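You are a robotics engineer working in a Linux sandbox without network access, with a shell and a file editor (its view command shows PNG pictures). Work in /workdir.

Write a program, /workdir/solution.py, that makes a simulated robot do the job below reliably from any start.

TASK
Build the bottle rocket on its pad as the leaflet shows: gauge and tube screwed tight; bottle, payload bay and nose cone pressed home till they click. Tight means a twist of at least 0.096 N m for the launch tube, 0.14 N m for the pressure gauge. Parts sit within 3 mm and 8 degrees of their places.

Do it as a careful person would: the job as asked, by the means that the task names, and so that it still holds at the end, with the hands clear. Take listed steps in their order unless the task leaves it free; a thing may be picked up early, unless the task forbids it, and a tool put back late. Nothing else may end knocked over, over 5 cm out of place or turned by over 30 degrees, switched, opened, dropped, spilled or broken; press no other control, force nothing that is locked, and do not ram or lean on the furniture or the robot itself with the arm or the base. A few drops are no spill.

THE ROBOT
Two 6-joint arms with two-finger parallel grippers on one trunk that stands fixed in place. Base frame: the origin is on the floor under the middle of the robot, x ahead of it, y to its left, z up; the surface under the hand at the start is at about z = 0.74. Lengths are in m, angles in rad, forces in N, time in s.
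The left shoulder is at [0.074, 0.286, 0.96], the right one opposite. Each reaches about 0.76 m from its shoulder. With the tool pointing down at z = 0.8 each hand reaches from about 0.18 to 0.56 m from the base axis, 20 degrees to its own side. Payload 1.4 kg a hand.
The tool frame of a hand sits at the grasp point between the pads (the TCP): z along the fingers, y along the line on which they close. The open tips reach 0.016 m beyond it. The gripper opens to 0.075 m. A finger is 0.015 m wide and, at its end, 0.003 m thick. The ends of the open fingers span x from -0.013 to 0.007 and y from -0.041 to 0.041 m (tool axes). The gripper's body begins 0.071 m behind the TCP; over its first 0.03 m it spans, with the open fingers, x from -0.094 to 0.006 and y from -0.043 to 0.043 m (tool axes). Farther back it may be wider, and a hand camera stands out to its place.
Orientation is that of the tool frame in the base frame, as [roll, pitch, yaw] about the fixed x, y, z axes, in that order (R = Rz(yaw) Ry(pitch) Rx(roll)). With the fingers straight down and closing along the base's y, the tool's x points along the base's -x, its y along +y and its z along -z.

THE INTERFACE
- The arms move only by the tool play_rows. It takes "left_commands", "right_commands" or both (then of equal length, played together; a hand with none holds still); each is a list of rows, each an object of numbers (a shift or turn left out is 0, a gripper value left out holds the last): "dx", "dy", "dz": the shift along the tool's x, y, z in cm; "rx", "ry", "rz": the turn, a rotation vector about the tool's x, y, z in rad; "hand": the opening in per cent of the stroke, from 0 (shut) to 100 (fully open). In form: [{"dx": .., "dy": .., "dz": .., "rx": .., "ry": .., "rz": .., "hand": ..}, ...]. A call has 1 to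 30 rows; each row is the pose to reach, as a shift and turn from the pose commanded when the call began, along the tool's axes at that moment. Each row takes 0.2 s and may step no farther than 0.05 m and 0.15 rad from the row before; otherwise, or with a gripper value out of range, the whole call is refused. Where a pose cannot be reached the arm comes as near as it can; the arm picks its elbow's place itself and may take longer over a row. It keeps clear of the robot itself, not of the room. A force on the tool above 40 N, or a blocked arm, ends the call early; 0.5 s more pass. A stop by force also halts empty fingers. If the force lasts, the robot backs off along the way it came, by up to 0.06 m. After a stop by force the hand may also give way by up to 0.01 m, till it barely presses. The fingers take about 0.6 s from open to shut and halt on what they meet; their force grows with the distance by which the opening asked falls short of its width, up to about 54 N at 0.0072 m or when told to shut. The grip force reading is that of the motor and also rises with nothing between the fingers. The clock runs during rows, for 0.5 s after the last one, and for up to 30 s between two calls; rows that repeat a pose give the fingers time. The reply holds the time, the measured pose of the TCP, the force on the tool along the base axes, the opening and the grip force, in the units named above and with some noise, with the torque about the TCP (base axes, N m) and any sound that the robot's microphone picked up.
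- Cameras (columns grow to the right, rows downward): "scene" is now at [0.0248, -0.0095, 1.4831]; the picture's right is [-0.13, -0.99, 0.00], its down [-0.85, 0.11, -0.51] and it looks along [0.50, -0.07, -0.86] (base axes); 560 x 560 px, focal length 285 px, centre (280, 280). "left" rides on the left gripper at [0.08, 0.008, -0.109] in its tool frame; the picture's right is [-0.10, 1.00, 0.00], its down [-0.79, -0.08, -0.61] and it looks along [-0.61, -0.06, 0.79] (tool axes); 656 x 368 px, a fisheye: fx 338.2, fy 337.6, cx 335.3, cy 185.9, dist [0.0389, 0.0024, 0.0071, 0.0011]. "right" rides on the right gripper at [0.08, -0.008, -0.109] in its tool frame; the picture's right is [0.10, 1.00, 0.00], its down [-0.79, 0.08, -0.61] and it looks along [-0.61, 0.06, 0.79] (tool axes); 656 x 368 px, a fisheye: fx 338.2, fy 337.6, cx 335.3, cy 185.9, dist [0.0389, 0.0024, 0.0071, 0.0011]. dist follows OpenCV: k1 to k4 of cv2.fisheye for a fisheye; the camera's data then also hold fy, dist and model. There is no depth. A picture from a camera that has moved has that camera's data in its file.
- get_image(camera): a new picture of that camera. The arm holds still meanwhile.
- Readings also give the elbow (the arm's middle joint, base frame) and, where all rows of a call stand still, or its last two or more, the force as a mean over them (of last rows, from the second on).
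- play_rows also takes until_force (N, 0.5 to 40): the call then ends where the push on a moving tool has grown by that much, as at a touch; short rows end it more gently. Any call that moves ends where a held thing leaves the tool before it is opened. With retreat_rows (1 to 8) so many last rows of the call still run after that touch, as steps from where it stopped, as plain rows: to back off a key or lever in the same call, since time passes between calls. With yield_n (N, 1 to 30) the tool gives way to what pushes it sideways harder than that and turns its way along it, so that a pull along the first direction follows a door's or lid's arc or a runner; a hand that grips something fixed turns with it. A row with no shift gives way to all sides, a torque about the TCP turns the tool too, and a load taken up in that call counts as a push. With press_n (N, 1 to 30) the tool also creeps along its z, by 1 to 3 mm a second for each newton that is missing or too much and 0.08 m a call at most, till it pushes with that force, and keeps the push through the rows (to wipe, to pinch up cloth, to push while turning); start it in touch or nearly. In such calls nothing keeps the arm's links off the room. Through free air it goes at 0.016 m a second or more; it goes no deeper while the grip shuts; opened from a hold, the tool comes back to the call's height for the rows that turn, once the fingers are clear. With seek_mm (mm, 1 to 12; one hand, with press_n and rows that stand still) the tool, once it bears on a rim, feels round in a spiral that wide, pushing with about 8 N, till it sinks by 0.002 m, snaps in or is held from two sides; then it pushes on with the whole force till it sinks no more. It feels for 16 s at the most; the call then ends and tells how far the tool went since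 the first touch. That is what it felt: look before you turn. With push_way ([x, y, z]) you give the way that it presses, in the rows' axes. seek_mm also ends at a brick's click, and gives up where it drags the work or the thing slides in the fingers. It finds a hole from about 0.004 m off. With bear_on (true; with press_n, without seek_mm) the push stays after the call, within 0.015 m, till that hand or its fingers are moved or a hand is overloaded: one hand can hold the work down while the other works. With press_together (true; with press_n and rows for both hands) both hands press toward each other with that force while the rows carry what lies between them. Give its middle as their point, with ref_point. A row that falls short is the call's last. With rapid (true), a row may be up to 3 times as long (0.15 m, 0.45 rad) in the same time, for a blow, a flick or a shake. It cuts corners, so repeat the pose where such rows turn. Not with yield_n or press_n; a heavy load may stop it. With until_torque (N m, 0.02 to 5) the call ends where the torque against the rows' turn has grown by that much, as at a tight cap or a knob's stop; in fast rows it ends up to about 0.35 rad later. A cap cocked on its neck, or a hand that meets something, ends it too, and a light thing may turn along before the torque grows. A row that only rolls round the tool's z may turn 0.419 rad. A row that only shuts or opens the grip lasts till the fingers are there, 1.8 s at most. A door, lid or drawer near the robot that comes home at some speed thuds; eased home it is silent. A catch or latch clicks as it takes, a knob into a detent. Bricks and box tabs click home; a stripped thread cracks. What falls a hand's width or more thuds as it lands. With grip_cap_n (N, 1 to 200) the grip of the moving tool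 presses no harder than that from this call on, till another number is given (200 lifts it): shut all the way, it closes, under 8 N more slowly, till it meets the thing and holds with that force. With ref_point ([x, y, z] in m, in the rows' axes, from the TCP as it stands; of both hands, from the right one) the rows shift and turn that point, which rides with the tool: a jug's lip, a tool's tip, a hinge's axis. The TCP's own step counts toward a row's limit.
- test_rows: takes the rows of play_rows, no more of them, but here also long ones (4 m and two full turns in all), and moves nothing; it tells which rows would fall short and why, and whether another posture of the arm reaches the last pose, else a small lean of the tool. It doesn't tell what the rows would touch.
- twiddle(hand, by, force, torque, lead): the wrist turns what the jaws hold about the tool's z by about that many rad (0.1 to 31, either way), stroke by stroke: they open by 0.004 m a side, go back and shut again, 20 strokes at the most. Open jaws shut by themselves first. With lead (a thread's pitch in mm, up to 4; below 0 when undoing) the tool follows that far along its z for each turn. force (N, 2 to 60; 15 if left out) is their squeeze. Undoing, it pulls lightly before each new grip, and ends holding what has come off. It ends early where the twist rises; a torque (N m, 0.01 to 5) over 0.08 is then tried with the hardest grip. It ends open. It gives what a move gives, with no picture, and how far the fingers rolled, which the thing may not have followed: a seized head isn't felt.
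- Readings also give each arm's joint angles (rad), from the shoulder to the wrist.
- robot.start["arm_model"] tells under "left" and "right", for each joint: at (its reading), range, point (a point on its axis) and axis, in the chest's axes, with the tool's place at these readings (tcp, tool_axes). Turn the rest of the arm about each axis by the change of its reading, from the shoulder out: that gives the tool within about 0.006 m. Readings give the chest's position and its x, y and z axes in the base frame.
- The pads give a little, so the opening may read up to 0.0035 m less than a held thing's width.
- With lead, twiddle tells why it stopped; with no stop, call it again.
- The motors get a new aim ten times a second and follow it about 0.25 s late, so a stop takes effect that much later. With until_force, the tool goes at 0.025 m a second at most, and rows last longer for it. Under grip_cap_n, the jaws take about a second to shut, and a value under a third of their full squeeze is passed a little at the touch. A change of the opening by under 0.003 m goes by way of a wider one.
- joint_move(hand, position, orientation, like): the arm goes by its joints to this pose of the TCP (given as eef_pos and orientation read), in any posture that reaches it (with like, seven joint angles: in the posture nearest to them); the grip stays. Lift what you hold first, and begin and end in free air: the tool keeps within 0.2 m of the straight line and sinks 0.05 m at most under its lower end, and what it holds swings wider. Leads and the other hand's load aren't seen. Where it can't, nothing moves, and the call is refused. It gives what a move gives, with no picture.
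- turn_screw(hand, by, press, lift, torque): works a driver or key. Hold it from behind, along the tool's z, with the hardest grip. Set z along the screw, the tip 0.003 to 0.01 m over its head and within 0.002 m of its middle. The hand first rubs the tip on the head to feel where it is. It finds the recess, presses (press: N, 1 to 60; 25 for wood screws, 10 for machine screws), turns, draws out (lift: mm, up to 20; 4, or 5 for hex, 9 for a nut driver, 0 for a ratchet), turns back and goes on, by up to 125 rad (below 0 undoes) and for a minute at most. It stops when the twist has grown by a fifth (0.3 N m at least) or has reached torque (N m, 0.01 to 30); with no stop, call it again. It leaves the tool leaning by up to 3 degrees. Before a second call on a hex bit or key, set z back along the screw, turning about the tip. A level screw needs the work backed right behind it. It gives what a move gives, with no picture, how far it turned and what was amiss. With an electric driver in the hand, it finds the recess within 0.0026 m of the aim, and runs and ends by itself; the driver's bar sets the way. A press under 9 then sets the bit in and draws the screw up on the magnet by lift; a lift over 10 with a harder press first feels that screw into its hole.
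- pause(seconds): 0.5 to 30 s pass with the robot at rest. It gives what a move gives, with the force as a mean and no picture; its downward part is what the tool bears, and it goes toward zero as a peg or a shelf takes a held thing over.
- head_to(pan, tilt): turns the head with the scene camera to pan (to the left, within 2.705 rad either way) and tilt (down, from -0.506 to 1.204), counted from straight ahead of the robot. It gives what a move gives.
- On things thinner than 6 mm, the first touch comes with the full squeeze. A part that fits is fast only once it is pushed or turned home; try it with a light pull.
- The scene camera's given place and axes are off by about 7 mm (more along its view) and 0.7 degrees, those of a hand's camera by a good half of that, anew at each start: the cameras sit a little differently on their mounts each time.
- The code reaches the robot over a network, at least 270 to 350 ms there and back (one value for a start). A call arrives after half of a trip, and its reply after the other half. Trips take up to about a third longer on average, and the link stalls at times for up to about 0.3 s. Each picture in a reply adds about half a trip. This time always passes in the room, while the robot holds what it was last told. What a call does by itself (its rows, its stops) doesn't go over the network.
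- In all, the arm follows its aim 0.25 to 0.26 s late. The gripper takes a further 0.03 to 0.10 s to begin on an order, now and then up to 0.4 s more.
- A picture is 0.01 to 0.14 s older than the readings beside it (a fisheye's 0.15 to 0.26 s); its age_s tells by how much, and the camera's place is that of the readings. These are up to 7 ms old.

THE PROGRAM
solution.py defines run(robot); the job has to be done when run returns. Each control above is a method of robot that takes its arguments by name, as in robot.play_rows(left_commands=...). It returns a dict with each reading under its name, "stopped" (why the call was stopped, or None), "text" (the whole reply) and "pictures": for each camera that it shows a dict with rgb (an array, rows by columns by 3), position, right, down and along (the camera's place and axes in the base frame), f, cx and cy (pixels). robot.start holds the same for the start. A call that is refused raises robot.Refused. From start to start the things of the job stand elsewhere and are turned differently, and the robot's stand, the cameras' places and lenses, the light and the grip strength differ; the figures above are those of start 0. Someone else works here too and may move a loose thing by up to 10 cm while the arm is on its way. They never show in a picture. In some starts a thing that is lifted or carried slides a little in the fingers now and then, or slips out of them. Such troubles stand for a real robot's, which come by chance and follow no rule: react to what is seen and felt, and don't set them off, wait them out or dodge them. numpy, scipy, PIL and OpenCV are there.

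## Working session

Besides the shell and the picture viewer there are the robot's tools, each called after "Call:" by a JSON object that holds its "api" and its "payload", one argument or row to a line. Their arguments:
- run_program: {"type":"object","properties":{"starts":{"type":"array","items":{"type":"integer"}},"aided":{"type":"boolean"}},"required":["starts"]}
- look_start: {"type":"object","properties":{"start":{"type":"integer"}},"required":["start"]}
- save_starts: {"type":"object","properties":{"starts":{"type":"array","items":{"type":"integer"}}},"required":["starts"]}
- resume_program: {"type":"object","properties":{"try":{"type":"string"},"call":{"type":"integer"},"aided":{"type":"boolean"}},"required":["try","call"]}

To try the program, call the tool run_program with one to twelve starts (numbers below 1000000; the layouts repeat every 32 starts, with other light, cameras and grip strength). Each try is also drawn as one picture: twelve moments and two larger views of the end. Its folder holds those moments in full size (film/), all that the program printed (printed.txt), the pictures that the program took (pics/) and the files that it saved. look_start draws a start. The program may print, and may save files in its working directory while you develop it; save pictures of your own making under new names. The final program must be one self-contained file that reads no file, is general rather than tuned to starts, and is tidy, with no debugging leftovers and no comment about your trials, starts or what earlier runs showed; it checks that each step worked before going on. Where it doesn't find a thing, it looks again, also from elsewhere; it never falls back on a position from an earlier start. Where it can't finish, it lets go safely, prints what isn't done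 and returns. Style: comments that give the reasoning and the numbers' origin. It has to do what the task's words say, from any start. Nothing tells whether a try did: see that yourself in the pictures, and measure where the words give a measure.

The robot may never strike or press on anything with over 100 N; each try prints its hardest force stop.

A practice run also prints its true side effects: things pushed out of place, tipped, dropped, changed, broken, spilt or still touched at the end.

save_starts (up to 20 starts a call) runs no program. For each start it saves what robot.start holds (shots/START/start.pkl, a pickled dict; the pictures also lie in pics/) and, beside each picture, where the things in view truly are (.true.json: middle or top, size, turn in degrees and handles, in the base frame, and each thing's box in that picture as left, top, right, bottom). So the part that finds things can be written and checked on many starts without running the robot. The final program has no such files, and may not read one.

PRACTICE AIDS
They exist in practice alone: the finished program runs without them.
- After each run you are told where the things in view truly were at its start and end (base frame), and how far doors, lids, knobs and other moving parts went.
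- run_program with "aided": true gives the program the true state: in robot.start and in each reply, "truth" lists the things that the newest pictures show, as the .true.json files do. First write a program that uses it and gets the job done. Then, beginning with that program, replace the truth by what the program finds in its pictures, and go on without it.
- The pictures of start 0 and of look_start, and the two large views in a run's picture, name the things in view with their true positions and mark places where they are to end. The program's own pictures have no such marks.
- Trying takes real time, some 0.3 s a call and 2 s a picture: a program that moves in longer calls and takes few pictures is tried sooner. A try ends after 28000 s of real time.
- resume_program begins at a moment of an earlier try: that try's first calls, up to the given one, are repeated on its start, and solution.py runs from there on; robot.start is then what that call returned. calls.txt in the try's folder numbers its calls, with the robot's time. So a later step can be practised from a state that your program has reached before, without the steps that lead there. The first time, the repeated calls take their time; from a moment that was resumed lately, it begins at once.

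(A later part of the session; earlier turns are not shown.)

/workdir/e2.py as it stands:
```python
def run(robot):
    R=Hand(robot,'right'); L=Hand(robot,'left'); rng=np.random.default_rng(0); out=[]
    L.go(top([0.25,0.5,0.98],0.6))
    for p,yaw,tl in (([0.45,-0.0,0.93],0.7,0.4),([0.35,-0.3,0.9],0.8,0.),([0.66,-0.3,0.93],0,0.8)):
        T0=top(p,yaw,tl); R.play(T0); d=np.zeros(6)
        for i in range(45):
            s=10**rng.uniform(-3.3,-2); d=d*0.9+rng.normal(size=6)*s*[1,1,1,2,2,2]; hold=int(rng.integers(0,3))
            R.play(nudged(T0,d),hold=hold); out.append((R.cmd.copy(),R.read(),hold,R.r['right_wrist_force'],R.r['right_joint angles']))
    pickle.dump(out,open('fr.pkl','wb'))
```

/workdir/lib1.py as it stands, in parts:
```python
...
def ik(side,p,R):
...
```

Call:
{"api": "run_program", "payload": {
  "starts": [4,7],
  "aided": true
}}

```text
start 4: the program ran to its end; ended at 186 s after 139 calls; force stops 0; side effects: none; picture: runs/022_start4/film.png
truly, at the start (base frame, m): launch pad middle [0.406, 0.054, 0.761], turned -93.0 degrees; neck seal middle [0.559, -0.006, 0.744], turned 157.0 degrees; release collar middle [0.281, -0.129, 0.763], turned 116.0 degrees; fin can middle [0.268, 0.211, 0.771], turned -78.0 degrees; rocket fin middle [0.381, -0.229, 0.778], turned -58.0 degrees; rocket fin middle [0.417, -0.207, 0.778], turned -58.0 degrees; rocket fin middle [0.453, -0.185, 0.778], turned -58.0 degrees; rocket fin middle [0.488, -0.163, 0.778], turned -58.0 degrees; ballast weight middle [0.247, -0.224, 0.749], turned -4.0 degrees; rolled parachute middle [0.366, -0.31, 0.757], turned -109.0 degrees; launch tube middle [0.546, 0.273, 0.793], turned -130.0 degrees; rocket bottle middle [0.406, 0.398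, 0.809], turned 91.0 degrees; payload bay middle [0.578, -0.201, 0.756], turned -76.0 degrees; nose cone middle [0.355, -0.403, 0.786], turned 166.0 degrees; pressure gauge middle [0.319, 0.326, 0.754], turned 107.0 degrees; fin holder middle [0.433, -0.194, 0.747], turned -58.0 degrees
truly, at the end (base frame, m): launch pad middle [0.406, 0.054, 0.761], turned -93.0 degrees; neck seal middle [0.559, -0.006, 0.744], turned 157.0 degrees; release collar middle [0.281, -0.129, 0.763], turned 116.0 degrees; fin can middle [0.268, 0.211, 0.771], turned -78.0 degrees; rocket fin middle [0.381, -0.229, 0.778], turned -58.0 degrees; rocket fin middle [0.417, -0.207, 0.778], turned -58.0 degrees; rocket fin middle [0.453, -0.185, 0.778], turned -58.0 degrees; rocket fin middle [0.488, -0.163, 0.778], turned -58.0 degrees; ballast weight middle [0.247, -0.224, 0.749], turned -4.0 degrees; rolled parachute middle [0.366, -0.31, 0.757], turned -109.0 degrees; launch tube middle [0.546, 0.273, 0.793], turned -130.0 degrees; rocket bottle middle [0.406, 0.398, 0.809], turned 91.0 degrees; payload bay middle [0.578, -0.201, 0.756], turned -76.0 degrees; nose cone middle [0.355, -0.403, 0.786], turned 166.0 degrees; pressure gauge middle [0.319, 0.326, 0.754], turned 107.0 degrees; leaflet middle [0.766, -0.09, 0.873], turned -83.0 degrees

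start 7: the program ran to its end; ended at 183 s after 139 calls; force stops 0; side effects: none; picture: runs/022_start7/film.png
truly, at the start (base frame, m): launch pad middle [0.45, 0.037, 0.761], turned -90.0 degrees; neck seal middle [0.693, 0.126, 0.744], turned -123.0 degrees; release collar middle [0.449, 0.248, 0.763], turned 94.0 degrees; fin can middle [0.318, 0.314, 0.771], turned -30.0 degrees; rocket fin middle [0.35, -0.186, 0.778], turned -73.0 degrees; rocket fin middle [0.39, -0.174, 0.778], turned -73.0 degrees; rocket fin middle [0.43, -0.161, 0.778], turned -73.0 degrees; rocket fin middle [0.47, -0.149, 0.778], turned -73.0 degrees; ballast weight middle [0.316, -0.054, 0.749], turned 156.0 degrees; rolled parachute middle [0.585, 0.068, 0.757], turned 61.0 degrees; launch tube middle [0.595, 0.202, 0.793], turned -89.0 degrees; rocket bottle middle [0.556, 0.476, 0.809], turned 88.0 degrees; payload bay middle [0.488, -0.287, 0.756], turned 72.0 degrees; nose cone middle [0.331, -0.349, 0.786], turned -164.0 degrees; pressure gauge middle [0.324, 0.18, 0.754], turned 63.0 degrees; fin holder middle [0.409, -0.165, 0.747], turned -73.0 degrees
truly, at the end (base frame, m): launch pad middle [0.45, 0.037, 0.761], turned -90.0 degrees; neck seal middle [0.693, 0.126, 0.744], turned -123.0 degrees; release collar middle [0.449, 0.248, 0.763], turned 94.0 degrees; fin can middle [0.318, 0.314, 0.771], turned -30.0 degrees; rocket fin middle [0.35, -0.186, 0.778], turned -73.0 degrees; rocket fin middle [0.39, -0.174, 0.778], turned -73.0 degrees; rocket fin middle [0.43, -0.161, 0.778], turned -73.0 degrees; rocket fin middle [0.47, -0.149, 0.778], turned -73.0 degrees; ballast weight middle [0.316, -0.054, 0.749], turned 156.0 degrees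; rolled parachute middle [0.585, 0.068, 0.757], turned 61.0 degrees; launch tube middle [0.595, 0.202, 0.793], turned -89.0 degrees; rocket bottle middle [0.556, 0.476, 0.809], turned 88.0 degrees; payload bay middle [0.488, -0.287, 0.756], turned 72.0 degrees; nose cone middle [0.331, -0.349, 0.786], turned -164.0 degrees; pressure gauge middle [0.324, 0.18, 0.754], turned 63.0 degrees; leaflet middle [0.717, -0.308, 0.873], turned -71.0 degrees
```

```bash
cd /workdir && cat > t.py <<'E'
from lib1 import *
from scipy.optimize import least_squares
for run in ('022_start4','022_start7'):
    o=pickle.load(open(f'runs/{run}/fr.pkl','rb'))
    C=np.array([ik(-1,a[0][:3,3],a[0][:3,:3]) for a in o])*1e3; Q=np.array([ik(-1,a[1][:3,3],a[1][:3,:3]) for a in o])*1e3
    for g in range(3):
        c=C[g*45:g*45+45]; q=Q[g*45:g*45+45]; s=''
        for j in range(6):
            f=lambda x: np.clip(q[:-1,j],c[1:,j]+x[0]-x[1],c[1:,j]+x[0]+x[1])*(1-x[2])+x[2]*(c[1:,j]+x[0])-q[1:,j]
            r=least_squares(f,[0,2,0.1]); s+=f' | {r.x[0]:5.1f} b{r.x[1]:4.1f} k{r.x[2]:4.2f} r{r.fun.std():3.1f}/{(q-c)[:,j].std():3.1f}'
        print(s)
print(np.c_[np.diff(C[:25,:3],axis=0),(Q-C)[1:25,:3],np.diff(Q[:25,:3],axis=0),[a[2] for a in o[1:25]]].round(1))
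E
python3 t.py
```

```text
 |  -0.1 b 2.7 k0.18 r1.6/2.7 |  -0.3 b 2.2 k-2.03 r3.2/7.1 |   1.5 b11.2 k0.56 r5.9/7.4 |   0.7 b 5.7 k0.38 r4.5/5.7 |   0.9 b 3.5 k0.19 r1.9/3.1 |  -0.8 b 5.7 k0.50 r2.3/3.4
 |  -0.6 b 4.0 k0.34 r1.7/3.0 |  -0.8 b 6.3 k0.22 r2.1/4.7 |   1.7 b 7.5 k0.47 r2.6/4.2 |   0.2 b 7.6 k0.44 r2.7/4.4 |   1.0 b 2.4 k-0.24 r1.8/3.1 |   0.4 b 3.6 k0.21 r2.0/3.2
 |   0.7 b 7.6 k0.54 r1.4/2.2 |   0.5 b20.0 k0.43 r2.6/7.7 |   3.0 b51.0 k0.76 r6.2/9.2 |   1.0 b 1.6 k-2.93 r5.2/7.7 |   1.0 b 5.8 k0.17 r2.0/4.0 |  -0.5 b 2.9 k0.05 r1.5/2.6
 |  -0.5 b 2.3 k0.08 r1.5/2.4 |  -0.5 b 9.5 k0.17 r3.5/7.7 |   1.8 b13.6 k0.64 r7.3/8.4 |  -0.4 b10.6 k0.62 r5.9/6.7 |   0.0 b 3.0 k0.09 r2.0/3.0 |   0.5 b11.7 k0.60 r2.3/3.9
 |  -0.2 b 5.1 k0.30 r1.4/3.2 |  -0.6 b 7.0 k0.09 r2.3/6.0 |   2.8 b 8.4 k0.39 r3.7/5.6 |  -1.2 b 3.8 k0.25 r3.2/4.1 |   0.1 b 2.7 k0.05 r2.0/2.9 |   1.2 b10.8 k0.51 r2.6/4.5
 |  -0.6 b 3.8 k0.09 r1.2/2.6 |  -1.5 b19.8 k0.42 r2.5/7.8 |   6.6 b 0.3 k-20.97 r6.4/8.5 |  -3.5 b 1.4 k-2.00 r6.0/7.5 |  -0.2 b 0.5 k-6.09 r2.7/4.6 |   1.0 b 4.2 k0.24 r1.2/2.5
[[   5.1  -11.    16.8   -3.2    2.8    4.     3.9   -3.6   22.     2. ]
 [  -1.4   -4.     5.8   -1.7    6.4   -1.2    0.1   -0.4    0.6    0. ]
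 [  -1.9   15.3  -15.    -0.9   -6.5    7.5   -1.1    2.4   -6.4    2. ]
 [  -1.4   -4.6   -1.6    2.6   -2.8    0.1    2.    -0.9   -9.     2. ]
 [ -43.1   18.9  -80.1    0.8   -4.3    2.2  -44.9   17.4  -77.9    2. ]
 [   9.4   96.9 -212.1   -1.9    4.2  -20.2    6.6  105.4 -234.5    2. ]
 [   4.2  -21.3   46.6   -1.9   11.    -6.     4.3  -14.6   60.7    2. ]
 [   9.3  -14.4   37.5   -1.4    2.1    7.5    9.8  -23.2   51.     2. ]
 [   5.   -29.4   54.9   -3.3    9.3   -5.1    3.1  -22.2   42.3    2. ]
 [  13.5  -33.6   68.2   -2.1   10.4   -9.2   14.6  -32.6   64.1    0. ]
 [   9.3  -31.8   51.8   -4.8    7.9   -6.1    6.6  -34.3   54.9    1. ]
 [  -3.     4.1    0.5   -2.3    2.2    5.9   -0.5   -1.6   12.5    1. ]
 [   5.8  -11.3   16.3   -2.1    7.1   -0.6    6.    -6.4    9.9    2. ]
 [  15.   -19.3  112.6    2.     5.9    6.9   19.2  -20.5  120.1    0. ]
 [ -10.4    5.   -24.     5.5   -1.1   12.    -6.9   -2.   -19.     2. ]
 [  -5.6   24.1   12.5    0.5  -15.7   11.6  -10.6    9.5   12.1    2. ]
 [  -4.6  -12.9   11.4   -0.6   -2.9    9.1   -5.7   -0.2    8.8    1. ]
 [  -7.9   74.2  -43.8   -0.1  -11.5   17.2   -7.3   65.6  -35.6    0. ]
 [  -0.6   -6.3    1.8   -0.1   -7.6   14.7   -0.6   -2.4   -0.7    2. ]
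 [  -3.3  -21.2   32.4    1.2    5.5   -0.1   -2.    -8.1   17.7    1. ]
 [   7.7  -15.9   16.6   -3.2    1.8    5.2    3.3  -19.6   21.9    1. ]
 [ -26.1  -27.   -12.7    1.8    3.3    5.7  -21.1  -25.4  -12.3    0. ]
 [  -0.8   -7.7   32.8    2.3    4.9   -9.5   -0.3   -6.1   17.7    2. ]
 [  11.4   -0.9   -4.1   -3.5    5.9   -3.7    5.6    0.2    1.6    2. ]]
```

```bash
cd /workdir; ls; wc -l lib1.py h2.py e2.py gfit.py geo.py src/*.py tab.py sfm.py; cat lib1.py; cat src/a_base.py
```

```text
arm1.py
e1.py
e2.py
geo.pkl
geo.py
gfit.py
h2.py
kin0.py
lg.py
lib0.py
lib1.py
mont.py
pics
reg.py
runs
s0.pkl
s4.pkl
sets.pkl
sfm.py
shots
solution.py
src
start0
t.py
tab.py
v
   44 lib1.py
  120 h2.py
    9 e2.py
  150 gfit.py
   61 geo.py
  114 src/a_base.py
  139 src/b_shape.py
   27 tab.py
   74 sfm.py
  738 total
import numpy as np, pickle, json, os, time, math
import cv2
from scipy.spatial.transform import Rotation as Rot
np.set_printoptions(precision=4, suppress=True, linewidth=200)
def rpy(o): return Rot.from_euler('xyz', o).as_matrix()
DOWN = np.diag([-1.,1.,-1.])
def Rz(a): c,s=math.cos(a),math.sin(a); return np.array([[c,-s,0],[s,c,0],[0,0,1.]])
def Ry(a): c,s=math.cos(a),math.sin(a); return np.array([[c,0,s],[0,1.,0],[-s,0,c]])
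def Rx(a): c,s=math.cos(a),math.sin(a); return np.array([[1.,0,0],[0,c,-s],[0,s,c]])
def rv(R): return Rot.from_matrix(R).as_rotvec()
def rm(w): return Rot.from_rotvec(w).as_matrix()
SIDE={'left':1,'right':-1}
LO=np.array([-2.58,-1.535,0.035,-1.535,0.035,-2.059]); HI=np.array([2.58,2.059,3.054,1.535,3.106,2.059])
# q in right-arm convention (left: q0, q5 negated, q4 -> pi - q4)
def toq(side,j):
    q=np.array(j,float)[[0,1,3,4,5,6]]
    if side>0: q[0]=-q[0]; q[5]=-q[5]; q[4]=np.pi-q[4]
    return q
def fk(side,q,full=False):
    R=Rz(q[0]); p=np.array([0.06,0.3*side,0.96]); P=[p]; A=[R[:,2]]
    p=p+R@[0.02,0,0]; P.append(p); A.append(R[:,1]); R=R@Ry(q[1])
    p=p+R@[0,0,0.264]; P.append(p); A.append(R[:,1]); R=R@Ry(q[2]-np.pi/2)
    p=p+R@[0.245,0,0.06]; P.append(p); A.append(R[:,1]); R=R@Ry(q[3]-np.pi/2)
    p=p+R@[0,0,-0.074]; P.append(p); A.append(-R[:,0]); R=R@Rx(np.pi/2-q[4])
    P.append(p); A.append(-R[:,2]); R=R@Rz(-q[5])
    p=p+R@[-0.044,0,-0.1663]; R=R@DOWN
    return (p,R,np.array(P),np.array(A)) if full else (p,R)
def ik(side,p,R):
    W=p-0.1663*R[:,2]-0.044*R[:,0]-[0.06,0.3*side,0.96]
    q0=math.atan2(W[1],W[0]); M=Rz(-q0)@R@DOWN
    th=math.atan2(M[0,2],M[2,2]); a=-math.asin(np.clip(M[1,2],-1,1))
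    N=Rx(-a)@Ry(-th)@M; q5=-math.atan2(N[1,0],N[0,0])
    r=math.hypot(W[0],W[1])-0.02+0.074*math.sin(th); h=W[2]+0.074*math.cos(th)
    L1=0.264; L2=math.hypot(0.245,0.06); d=math.hypot(r,h)
    c=(d*d-L1*L1-L2*L2)/(2*L1*L2)
    if abs(c)>1: return None
    b=math.acos(c); q1=math.atan2(r,h)-math.atan2(L2*math.sin(b),L1+L2*c)
    q2=b+math.atan2(0.06,0.245); q3=th-q1-q2+np.pi
    return np.array([q0,q1,q2,q3,np.pi/2-a,q5])
def margin(side,p,R):
    q=ik(side,np.array(p,float),R)
    if q is None: return -1
    return min((q-LO).min(),(HI-q).min(),q[2]-0.24)
def pose(yaw,tilt=0,roll=0): return Rz(yaw)@Ry(-tilt)@DOWN@Rz(roll)
import itertools
import math

import cv2
import numpy as np
from scipy.spatial import ConvexHull
from scipy.spatial.transform import Rotation

MM = 1e-3
DEG = math.pi / 180
TABLE = 0.74
UP = np.array([0.0, 0.0, 1.0])


# ---------------------------------------------------------------------------
# Rigid motions, as 4 x 4 matrices
# ---------------------------------------------------------------------------

def frame(p=(0, 0, 0), R=None):
    T = np.eye(4)
    T[:3, 3] = p
    if R is not None:
        T[:3, :3] = R
    return T


def rot(w):
    """The rotation matrix of a rotation vector."""
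    x, y, z = w
    a = math.sqrt(x * x + y * y + z * z) + 1e-12
    K = np.array([[0, -z, y], [z, 0, -x], [-y, x, 0]]) / a
    return np.eye(3) + math.sin(a) * K + (1 - math.cos(a)) * K @ K


def rot_x(a):
    c, s = math.cos(a), math.sin(a)
    return np.array([[1.0, 0, 0], [0, c, -s], [0, s, c]])


def rot_y(a):
    c, s = math.cos(a), math.sin(a)
    return np.array([[c, 0, s], [0, 1.0, 0], [-s, 0, c]])


def rot_z(a):
    c, s = math.cos(a), math.sin(a)
    return np.array([[c, -s, 0], [s, c, 0], [0, 0, 1.0]])


def rotvec(R):
    return Rotation.from_matrix(R[:3, :3]).as_rotvec()


def inv(T):
    return frame(-T[:3, :3].T @ T[:3, 3], T[:3, :3].T)


def carry(T, points):
    return np.asarray(points) @ T[:3, :3].T + T[:3, 3]


def nudged(T, d):
    """T shifted by d[:3] and turned about its own origin by d[3:], both in the outer axes."""
    return frame(T[:3, 3] + d[:3], rot(d[3:]) @ T[:3, :3])


def offset(A, B):
    """The d for which nudged(A, d) is B."""
    return np.r_[B[:3, 3] - A[:3, 3], rotvec(B[:3, :3] @ A[:3, :3].T)]


def shifted(T, d):
    return frame(T[:3, 3] + d, T[:3, :3])


def spun(T, centre, angle):
    """T swung about the upright line through centre."""
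    R = rot_z(angle)
    return frame(centre + R @ (T[:3, 3] - centre), R @ T[:3, :3])


def norm(v):
    return np.sqrt((np.asarray(v) ** 2).sum(-1))


def unit(v):
    return v / (norm(v)[..., None] + 1e-12)


def wrap(a, period=2 * math.pi):
    return (a + period / 2) % period - period / 2


def heading(v):
    return math.atan2(v[1], v[0])


def level(a):
    return np.array([math.cos(a), math.sin(a), 0.0])


def lean(T):
    return math.acos(np.clip(T[2, 2], -1, 1))


def twists(axes, points):
    """Columns (shift of the world's origin, turn) of unit turns about the given lines."""
    axes = np.atleast_2d(axes)
    return np.hstack([np.cross(points, axes), axes]).T


def pose_twists(origin, axes):
    """The twists of three shifts along, and three turns about, the columns of axes."""
    return np.hstack([np.vstack([axes, np.zeros((3, 3))]), twists(axes.T, origin)])
```

```bash
cd /workdir; cat src/b_shape.py; cat geo.py; cat h2.py
```

```text
# ---------------------------------------------------------------------------
# Shapes: turned profiles and convex blocks, with their edges and a ray caster
# ---------------------------------------------------------------------------

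class Shape:
    """A solid in its own frame. Lengths are given in mm and kept in m."""

    def __init__(self):
        self.paint = []     # the colour of each face
        self.cones = []     # x, y, r0, z0, r1, z1, face
        self.blocks = []    # planes, faces
        self.marks = []     # points and tangents along the sharp edges
        self.corners = []

    def _face(self, colour):
        self.paint.append(COLOURS.index(colour))
        return len(self.paint) - 1

    def turned(self, colour, profile, at=(0, 0), soft=()):
        """Add a profile of (r, z) or (r, z, colour from here on), turned about an upright axis.

        The corners listed in soft, and those of under 25 degrees, show no edge."""
        x, y = np.array(at) * MM
        rz = np.array([p[:2] for p in profile], float) * MM
        way = unit(np.diff(rz, axis=0))
        for i, (r, z) in enumerate(rz):
            repaint = len(profile[i]) > 2
            colour = profile[i][2] if repaint else colour
            sharp = repaint or i in (0, len(way)) or way[i - 1] @ way[i] < 0.9
            if i < len(way):
                face = self._face(colour) if sharp else face
                self.cones.append([x, y, r, z, *rz[i + 1], face])
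            a = np.linspace(0, 2 * math.pi, 8 * math.ceil(r / (1.29 * MM)), endpoint=False)
            c, s = np.cos(a), np.sin(a)
            ring = np.c_[x + r * c, y + r * s, z + 0 * a, -s, c, 0 * a]
            self.corners.append(ring[::max(1, len(a) // 16), :3] if r else [[x, y, z]])
            if sharp and i not in soft:
                self.marks.append(ring)
        return self

    def block(self, colour, corners, place=None, edges=True):
        """Add the convex hull of some corners."""
        corners = np.array(corners, float) * MM
        hull = ConvexHull(corners, qhull_options='Qt C-1e-5')
        planes, members = [], []
        for plane, triangle in zip(hull.equations, hull.simplices):
            same = [i for i, p in enumerate(planes) if p[:3] @ plane[:3] > 0.9995]
            if same:
                members[same[0]] |= set(triangle)
            else:
                planes.append(plane)
                members.append(set(triangle))
        planes = np.array(planes)
        if place is not None:
            corners = carry(place, corners)
            planes = planes @ inv(place)
        self.blocks.append((planes, np.array([self._face(colour) for _ in planes])))
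        self.corners.append(corners)
        pairs = {tuple(sorted(a & b)) for a, b in itertools.combinations(members, 2)}
        for pair in sorted(p for p in pairs if len(p) == 2 and edges):
            a, b = corners[list(pair)]
            n = math.ceil(norm(b - a) / (0.97 * MM))
            along = (np.arange(n)[:, None] + 0.5) / n
            self.marks.append(np.hstack([a + along * (b - a), np.tile(unit(b - a), (n, 1))]))
        return self

    def box(self, colour, xs, ys, zs, **more):
        return self.block(colour, list(itertools.product(xs, ys, zs)), **more)

    def done(self):
        self.paint = np.array(self.paint)
        self.cones = np.array(self.cones).reshape(-1, 7)
        self.marks = np.vstack(self.marks + [np.zeros((0, 6))])
        self.corners = np.vstack(self.corners)
        self.low, self.high = self.corners.min(0), self.corners.max(0)
        self.centre = (self.low + self.high) / 2
        self.radius = norm(self.corners - self.centre).max() * 1.03
        return self

    def edges(self, eye):
        """Points and tangents, about 1 mm apart, of all that may show as an edge from eye."""
        out = [self.marks]
        for x, y, r0, z0, r1, z1, _ in self.cones:
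            if abs(z1 - z0) < 1.1 * MM:
                continue
            # A cone's outline is the pair of its lines whose tangent plane holds the eye.
            reach = r0 + (r1 - r0) / (z1 - z0) * (eye[2] - z0)
            away = math.hypot(eye[0] - x, eye[1] - y)
            if abs(reach) >= away:
                continue
            n = math.ceil(math.hypot(r1 - r0, z1 - z0) / (0.97 * MM))
            along = (np.arange(n)[:, None] + 0.5) / n
            for sign in (-1, 1):
                way = level(heading(eye[:2] - [x, y]) + sign * math.acos(reach / away))
                a, b = r0 * way + [x, y, z0], r1 * way + [x, y, z1]
                out.append(np.hstack([a + along * (b - a), np.tile(unit(b - a), (n, 1))]))
        return np.vstack(out)

    def cast(self, eye, rays):
        """The distance along each unit ray to the first face that it meets, and that face."""
        depth = np.full(len(rays), np.inf)
        face = np.zeros(len(rays), int)
        to = self.centre - eye
        near = np.flatnonzero(to @ to - np.maximum(rays @ to, 0) ** 2 < self.radius ** 2
                              if to @ to > self.radius ** 2 else np.ones(len(rays)))
        if not len(near):
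            return depth, face
        d = rays[near]
        hits, faces = [], []
        with np.errstate(divide='ignore', invalid='ignore'):
            if len(self.cones):
                x, y, r0, z0, r1, z1, ids = self.cones.T
                dx, dy, dz = d.T[:, :, None]
                ox, oy, oz = eye[0] - x, eye[1] - y, eye[2] - z0
                flat = z1 == z0
                k = (r1 - r0) / (z1 - z0)
                reach = r0 + k * oz
                a = dx * dx + dy * dy - (k * dz) ** 2
                b = ox * dx + oy * dy - reach * k * dz
                root = np.sqrt(b * b - a * (ox * ox + oy * oy - reach * reach))
                for sign in (-1, 1):
                    t = np.where(flat, -oz / dz, (sign * root - b) / a)
                    share = np.where(flat, (np.hypot(ox + t * dx, oy + t * dy) - r0) / (r1 - r0),
                                     (oz + t * dz) / (z1 - z0))
                    hits.append(np.where((t > 0) & (share >= 0) & (share <= 1), t, np.inf))
                    faces.append(np.broadcast_to(ids, t.shape))
            for planes, ids in self.blocks:
                slope = d @ planes[:, :3].T
                t = -(planes[:, :3] @ eye + planes[:, 3]) / slope
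                enter = np.where(slope < 0, t, -np.inf)
                first, last = enter.max(1), np.where(slope >= 0, t, np.inf).min(1)
                hits.append(np.where((first < last) & (first > 0), first, np.inf)[:, None])
                faces.append(ids[enter.argmax(1)][:, None])
        hits, faces = np.hstack(hits), np.hstack(faces)
        best = np.arange(len(near)), hits.argmin(1)
        depth[near], face[near] = hits[best], faces[best]
        return depth, face
# parametrised geometry, for measuring only
exec(open('src/a_base.py').read())
COLOURS=['table','green','red','yellow','blue','orange','wood','white','grey','lead','black','brass','hand']
exec(open('src/b_shape.py').read())
import pickle,os
G=dict(pad=dict(L=112.5,W=70,H=20,b=0.8,sx=-28,sy=0,sr=16,si=10.3,sc=12,sh=42,ux=81,uy=-39,ur=4.5,uh=32),
 seal=dict(r=16.5,ri=10.7,h=8), collar=dict(rf=29,hf=4,r=24,h=46,ri=18),
 can=dict(r=30,ri=27.5,h=63,rh=17,hh=3,hc=12,x1=35,x2=38,y0=3,y1=6,y2=8,z0=2,z1=56),
 fin=dict(t=4,w=5,h=64,b=2,L=55,ht=20,x=13), ballast=dict(r=21.5,h=18,ri=15,d=13),
 chute=dict(r=14,h=34,c=2,z0=15,z1=19), tube=dict(r=10,h=95,ri=7),
 bay=dict(r=30,h1=24,r2=27,h=33,ri=22.5,d=23),
 nose=dict(r0=30,r1=30,r2=29,r3=26,r4=21.5,r5=15,r6=9,r7=4,h=93),
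 gauge=dict(r=20,h=28,z0=13,rd=18.3,rb=11), bottle=dict(r=26.3,z0=68,z1=77,z2=87,z3=96,rn=15,z4=12,z5=15),
 rack=dict(x=42,y=80,h=6,ra=-16,rb=26,y0=2.5,y1=7,z=15), stand=dict(x=85,y=32,h=22),
 finger=dict(xa=2,xb=-5,za=16,ta=2.5,xm=3,tm=6,xn=-17,xc=6,zc=-58,tc=28,xd=-64,td=24,xe=5,te=24,ze=-40))
if os.path.exists('geo.pkl'):
    for k,v in pickle.load(open('geo.pkl','rb')).items(): G[k].update({a:b for a,b in v.items() if a in G[k]})
from types import SimpleNamespace as NS
def build(name,g):
    g=NS(**g); S=Shape()
    if name=='pad':
        S.block('green',[(sx*(g.L-b),sy*(g.W-b),z) for sx in(-1,1) for sy in(-1,1) for b,z in((0,0),(0,g.H-g.b),(g.b,g.H))])
        S.turned('grey',[(g.sr,g.H),(g.sr,g.sh),(g.sc,g.sh),(g.si,g.sh-2),(g.si,g.H+2),(0,g.H+2)],(g.sx,g.sy),soft=(4,))
        S.turned('brass',[(g.ur,g.H),(g.ur,g.uh-1),(g.ur-1,g.uh),(0,g.uh)],(g.ux,g.uy),soft=(1,))
    if name=='seal': S.turned('black',[(g.ri,0),(g.r,0),(g.r,g.h),(g.ri,g.h),(g.ri,0)],soft=(4,))
    if name=='collar': S.turned('yellow',[(g.ri,0),(g.rf,0),(g.rf,g.hf),(g.r,g.hf),(g.r,g.h),(g.ri,g.h),(g.ri,0)],soft=(6,))
    if name=='can':
        S.turned('blue',[(g.rh,0),(g.r,0),(g.r,g.h),(g.ri,g.h),(g.ri,g.hc),(g.rh,g.hh),(g.rh,0)],soft=(4,))
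        for k in range(4):
            for s in (-1,1):
                P=frame(R=rot_z(k*math.pi/2))
                S.box('blue',(28.5,g.x2),(s*g.y1,s*g.y2),(g.z0,g.z1),place=P); S.box('blue',(g.x1,g.x2-.01),(s*g.y0,s*(g.y1+.5)),(g.z0+.01,g.z1-.01),place=P)
    if name=='fin':
        S.box('red',(0,g.t),(-g.w,g.w),(0,g.h)); S.block('red',[(x,y,z) for y in(-g.b,g.b) for x,z in((g.t-1,0),(g.L,0),(g.L,g.ht),(g.x,g.h),(g.t-1,g.h))])
    if name=='ballast': S.turned('lead',[(0,0),(g.r,0),(g.r,g.h),(g.ri,g.h),(g.ri,g.d),(0,g.d)])
    if name=='chute': S.turned('orange',[(0,0),(g.r-g.c,0),(g.r,g.c),(g.r,g.z0,'white'),(g.r,g.z1,'orange'),(g.r,g.h-g.c),(g.r-g.c,g.h),(0,g.h)])
    if name=='tube': S.turned('white',[(g.ri,0),(g.r,0),(g.r,g.h),(g.ri,g.h),(g.ri,0)],soft=(4,))
    if name=='bay': S.turned('white',[(0,0),(g.r,0),(g.r,g.h1),(g.r2,g.h1),(g.r2,g.h),(g.ri,g.h),(g.ri,g.d),(0,g.d)])
    if name=='nose': S.turned('red',[(0,0),(g.r0,0),(g.r1,20),(g.r2,35),(g.r3,50),(g.r4,62),(g.r5,75),(g.r6,84),(g.r7,90.5),(0,g.h)])
    if name=='gauge': S.turned('brass',[(0,0),(g.rb,0),(g.rb,g.z0,'black'),(g.r,g.z0),(g.r,g.h),(g.rd,g.h,'white'),(0,g.h)])
    if name=='bottle':
        for r,a,b in((g.r,g.z0,g.z1),(g.r,g.z2,g.z3),(g.rn,g.z4,g.z5)): S.turned('red',[(r,a),(r,b)])
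    if name=='rack':
        S.box('wood',(-g.x,g.x),(-g.y,g.y),(0,g.h))
        for y in (-63,-21,21,63):
            for s in(-1,1): S.box('wood',(g.ra,g.rb),(y+s*g.y0,y+s*g.y1),(g.h-1,g.z),edges=False)
    if name=='stand': S.box('wood',(-g.x,g.x),(-g.y,g.y),(0,g.h))
    if name.startswith('finger'):
        s=1 if name[-1]=='+' else -1
        def ring(xa,xb,t,z): return [(xa,0,z),(xb,0,z),(xa,s*t,z),(xb,s*t,z)]
        S.block('hand',ring(g.xa,g.xb,g.ta,g.za)+ring(g.xm,g.xn,g.tm,0))
        xf=g.xn+(g.xd-g.xn)*g.ze/g.zc
        S.block('hand',ring(g.xm,g.xn,g.tm,0)+ring(g.xe,xf,g.te,g.ze))
        S.block('hand',ring(g.xe,xf,g.te,g.ze)+ring(g.xc,g.xd,g.tc,g.zc))
    return S.done()
NAMES={'launch pad':'pad','neck seal':'seal','release collar':'collar','fin can':'can','rocket fin':'fin','ballast weight':'ballast','rolled parachute':'chute','launch tube':'tube','rocket bottle':'bottle','payload bay':'bay','nose cone':'nose','pressure gauge':'gauge','fin holder':'rack','bottle holder':'stand'}
def truepose(t):
    n=NAMES[t['name']]; R=rot_z(t['yaw']*DEG); p=np.array([*t['centre'][:2],t['foot_top_z'][0]])
    if n=='pad': p=p-R@[0.010,0,0]
    if n=='fin': p=p-R@[0.0275,0,0]
    return n,frame(p,R)
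X4={'left':np.array([14.2,14.4,-12.,57.9,40.9,6.9,4.7,-2.9,-4.4,-22.7,0.5,-0.4,11.7,8.7])*1e-3,'right':np.array([3.6,11.8,2.1,9.9,14.6,0.,-1.1,-3.4,-1.5,-18.9,0.3,-1.4,9.8,13.])*1e-3}
def grav(side,q):
    p,R,P,A=fk(side,q,True)
    cm=[(P[1]+P[2])/2,(P[2]+P[3])/2,(P[3]+P[4])/2,P[4]+R[:,2]*0.06]; m=[1.2,1.0,0.4,0.9]; first=[1,2,3,5]
    return np.array([sum(A[j]@np.cross(c-P[j],[0,0,-9.8*mm]) for c,mm,f in zip(cm,m,first) if f>=j) for j in range(6)])
LOG=[]
class Hand:
    def __init__(s,robot,name):
        s.robot=robot; s.name=name; s.side=SIDE[name]; s.r=robot.start; s.off=np.zeros(6); s.cmd=s.read()
    def read(s): return frame(s.r[s.name+'_eef_pos'],rpy(s.r[s.name+'_orientation']))
    def err(s,T):
        q=ik(s.side,T[:3,3],T[:3,:3]); p,R,P,A=fk(s.side,q,True); g=grav(s.side,q)
        B=np.array([np.r_[np.cross(A[j],p-P[j]),A[j]] for j in range(5)]+[np.r_[e,0,0,0] for e in np.eye(3)]+[np.r_[np.cross(e,p-P[0]),e] for e in np.eye(3)[:2]]+[np.r_[np.cross(A[j],p-P[j]),A[j]]*g[j] for j in range(1,5)]).T
        return B@X4[s.name]
    def true(s): T=s.read(); return nudged(T,s.err(T))
    def want(s,T):
        W=T
        for i in range(3): W=nudged(T,-s.err(W))
        return W
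    def say(s,tag):
        T=s.true(); r=s.r; n=s.name
        extra=[l for l in r['text'].split('\n') if not l.startswith(('clock','left_','right_','chest','head','truth','left joints','right joints','stops so far'))]
        print(tag,'p',(T[:3,3]*1e3).round(1),'yaw',round(heading(-T[:,0])/DEG,1),'z',np.degrees(T[:2,2]).round(1),'F',r[n+'_wrist_force'],'M',r[n+'_moment'],'gap',r[n+'_finger_gap'],r[n+'_gripper_force'],'|',' '.join(extra).replace('the commanded pose','cmd').replace('stopped in ','').replace('the force on the tool changed by as much as was asked','FORCE').replace("now lies on the row's line, as far along as the tool got",'online')[:300],flush=True)
    def play(s,W,hand=None,step=0.04,turn=0.14,hold=0,**kw):
        while True:
            D=inv(s.cmd)@W; d=D[:3,3]; w=rotvec(D)
            n=max(1,int(np.ceil(max(norm(d)/step,norm(w)/turn)))); m=min(n,30-hold); rows=[]
            for i in list(range(1,m+1))+[m]*hold:
                row=dict(zip(['dx','dy','dz','rx','ry','rz'],map(float,np.r_[d*100,w]*i/n)))
                if hand is not None: row['hand']=float(hand)
                rows.append(row)
            s.r=s.robot.play_rows(**{s.name+'_commands':rows},**kw)
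            s.cmd=s.cmd@frame(d*m/n,rot(w*m/n))
            if s.r['stopped'] or 'out of reach' in s.r['text'] or 'press_n' in kw or 'yield_n' in kw:
                if 'out of reach' in s.r['text']: s.say('SHORT')
                s.sync(); return
            if m==n: return
    def path(s,Ts,hand=None,**kw):
        Ws=[]; A=s.cmd
        for T in Ts:
            W=nudged(s.want(T),s.off); d=offset(A,W); n=int(max(norm(d[:3])/0.045,norm(d[3:])/0.145))+1
            Ws+=[nudged(A,d*i/n) for i in range(1,n+1)]; A=W
        for k in range(0,len(Ws),30):
            rows=[]
            for W in Ws[k:k+30]:
                D=inv(s.cmd)@W
                row=dict(zip(['dx','dy','dz','rx','ry','rz'],map(float,np.r_[D[:3,3]*100,rotvec(D)])))
                if hand is not None: row['hand']=float(hand)
                rows.append(row)
            s.r=s.robot.play_rows(**{s.name+'_commands':rows},**kw); s.cmd=W
            if s.r['stopped'] or 'out of reach' in s.r['text'] or 'press_n' in kw: s.sync(); return
    def spin(s,T,c,a0,a1,step=0.13,dz=0,**kw):
        n=int(abs(a1-a0)/step)+1
        for k in range(0,n,20):
            s.path([shifted(spun(T,c,a0+(a1-a0)*i/n),[0,0,dz*i/n]) for i in range(k+1,min(k+20,n)+1)],**kw)
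            if s.r['stopped']: return
    def sync(s): s.cmd=s.read()
    def go(s,T,**kw):
        assert margin(s.side,T[:3,3],T[:3,:3])>0.0,T
        s.play(nudged(s.want(T),s.off),**kw)
    def settle(s,T,n=4,tol=0.0006):
        s.go(T,hold=1)
        for i in range(n):
            e=offset(s.true(),T)
            if norm(e[:3])<tol and norm(e[3:])<0.006: break
            s.off=s.off+e*0.9; s.go(T,hold=1)
    def by(s,d,**kw): s.play(shifted(s.cmd,d),**kw)
    def grip(s,h,**kw): s.play(s.cmd,hand=h,hold=2,**kw)
    def up(s,z=0.93): T=s.true(); T[2,3]=max(z,T[2,3]); s.go(T)
    def call(s,what,**kw): s.r=getattr(s.robot,what)(**kw); s.sync(); s.say(what)
    def shot(s,tag='',cam=None):
        r=s.robot.get_image(camera=cam or s.name)
        LOG.append(dict(tag=tag,cam=cam or s.name,arm=s.name,pic=r['pictures'][cam or s.name],read={k:v for k,v in s.r.items() if k not in('pictures','truth')},truth=r.get('truth'))); s.r['truth']=r['truth']
        pickle.dump(LOG,open('log.pkl','wb'))
    def th(s,name,show=True):
        t=[t for t in s.r['truth'] if name in t['name']]
        if show: print('    ',[(a['name'],a['centre'],a['yaw'],a['tilt'],a['foot_top_z']) for a in t],flush=True)
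        return t
    def bear(s,p): return math.atan2(p[1]-0.3*s.side,p[0]-0.06)
def top(p,yaw,tilt=0,roll=0): return frame(p,pose(yaw,tilt,roll))

def socket(H):
    t=H.th('launch pad',False)[0]; return carry(frame([*t['centre'][:2],0.74],rot_z(t['yaw']*DEG)),[-.0373,0,0])
def tilt_for(H,pts,least=0):
    for t in np.arange(least,1.3,0.05):
        if all(margin(H.side,p,pose(H.bear(p),t))>0.06 for p in pts): return t
def travel(H,T,z):
    A=H.true(); t=math.acos(-A[2,2]); 
    H.go(frame([*A[:2,3],max(z,A[2,3])],A[:3,:3])); H.go(frame([*T[:2,3],max(z,T[2,3])],T[:3,:3]))
def park(H):
    A=H.true(); H.go(shifted(A,-A[:3,2]*0.04)); H.go(top([0.3,0.3*H.side,1.0],0,0.3)); H.go(top([0.25,0.5*H.side,0.98],H.side*0.6))
def fetch(H,name,h,goal,zover,lift=0.92,yaw=None,hand=100,least=0,cap=30,deep=0,gyaw=None,t=None):
    """grip h over the foot; carry the foot to goal at height zover"""
    t=t or H.th(name)[0]; p=np.array([*t['centre'][:2],t['foot_top_z'][0]+h]); lift=max(lift,zover+h)
    tilt=tilt_for(H,[p,[*p[:2],lift],[*goal[:2],lift]],least); print('tilt',tilt)
    K=frame([0,0,-deep]); T=top(p,H.bear(p) if yaw is None else yaw,tilt)@K
    H.go(frame([*p[:2],max(lift,0.92)],pose(H.bear(p),max(tilt,tilt_for(H,[[*p[:2],0.92]])))),hand=hand); H.settle(shifted(T,[0,0,0.04]),n=1); H.settle(T); H.grip(0,grip_cap_n=cap); H.say('shut')
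    H.go(shifted(T,[0,0,0.03]),step=0.01); H.go(frame([*p[:2],lift],T[:3,:3]))
    G=top([*goal[:2],zover+h],H.bear(goal) if gyaw is None else gyaw,tilt)@K; H.go(frame([*goal[:2],lift],G[:3,:3])); H.settle(G); H.shot(name)
    c=H.th(name)[0]; G[:3,3]+=np.r_[goal[:2]-c['centre'][:2],zover-c['foot_top_z'][0]]; H.settle(G); H.shot(name); H.th(name); H.say('over'); return G
def lower(H,name,G,depth,f=6,step=0.01):
    n=int(depth/step)+1; H.path([shifted(G,[0,0,-depth*i/n]) for i in range(1,n+1)],until_force=f); H.say('low'); H.shot(name); H.th(name)

def leave(H,hand,z):
    H.grip(hand); A=H.true(); A[2,3]=z; H.go(A); H.shot('left')

def down(H,name,G,depth,step=0.01,most=8):
    G=G.copy()
    for i in range(int(round(depth/step))):
        G[2,3]-=step; H.path([G]*2); lag=H.true()[2,3]-G[2,3]
        if lag>0.003 or 'click' in H.r['text']: H.say(f'lag {lag*1e3:.1f}')
        if H.r[H.name+'_wrist_force'][2]>most: break
    H.shot(name); H.th(name); return G
def aim(side,pt,dist,tilt,dyaw=0,up=0.2):
    "pose whose camera sees pt at dist, 'up' rad above the picture's middle"
    pt=np.array(pt,float)
    yaw=math.atan2(pt[1]-0.3*side,pt[0]-0.06)+dyaw
    R=pose(yaw,tilt); a=math.atan2(0.61,0.79)-up
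    c=pt-R@np.array([-math.sin(a),0,math.cos(a)])*dist
    return c-R@[0.08,0.008*side,-0.109],R
```

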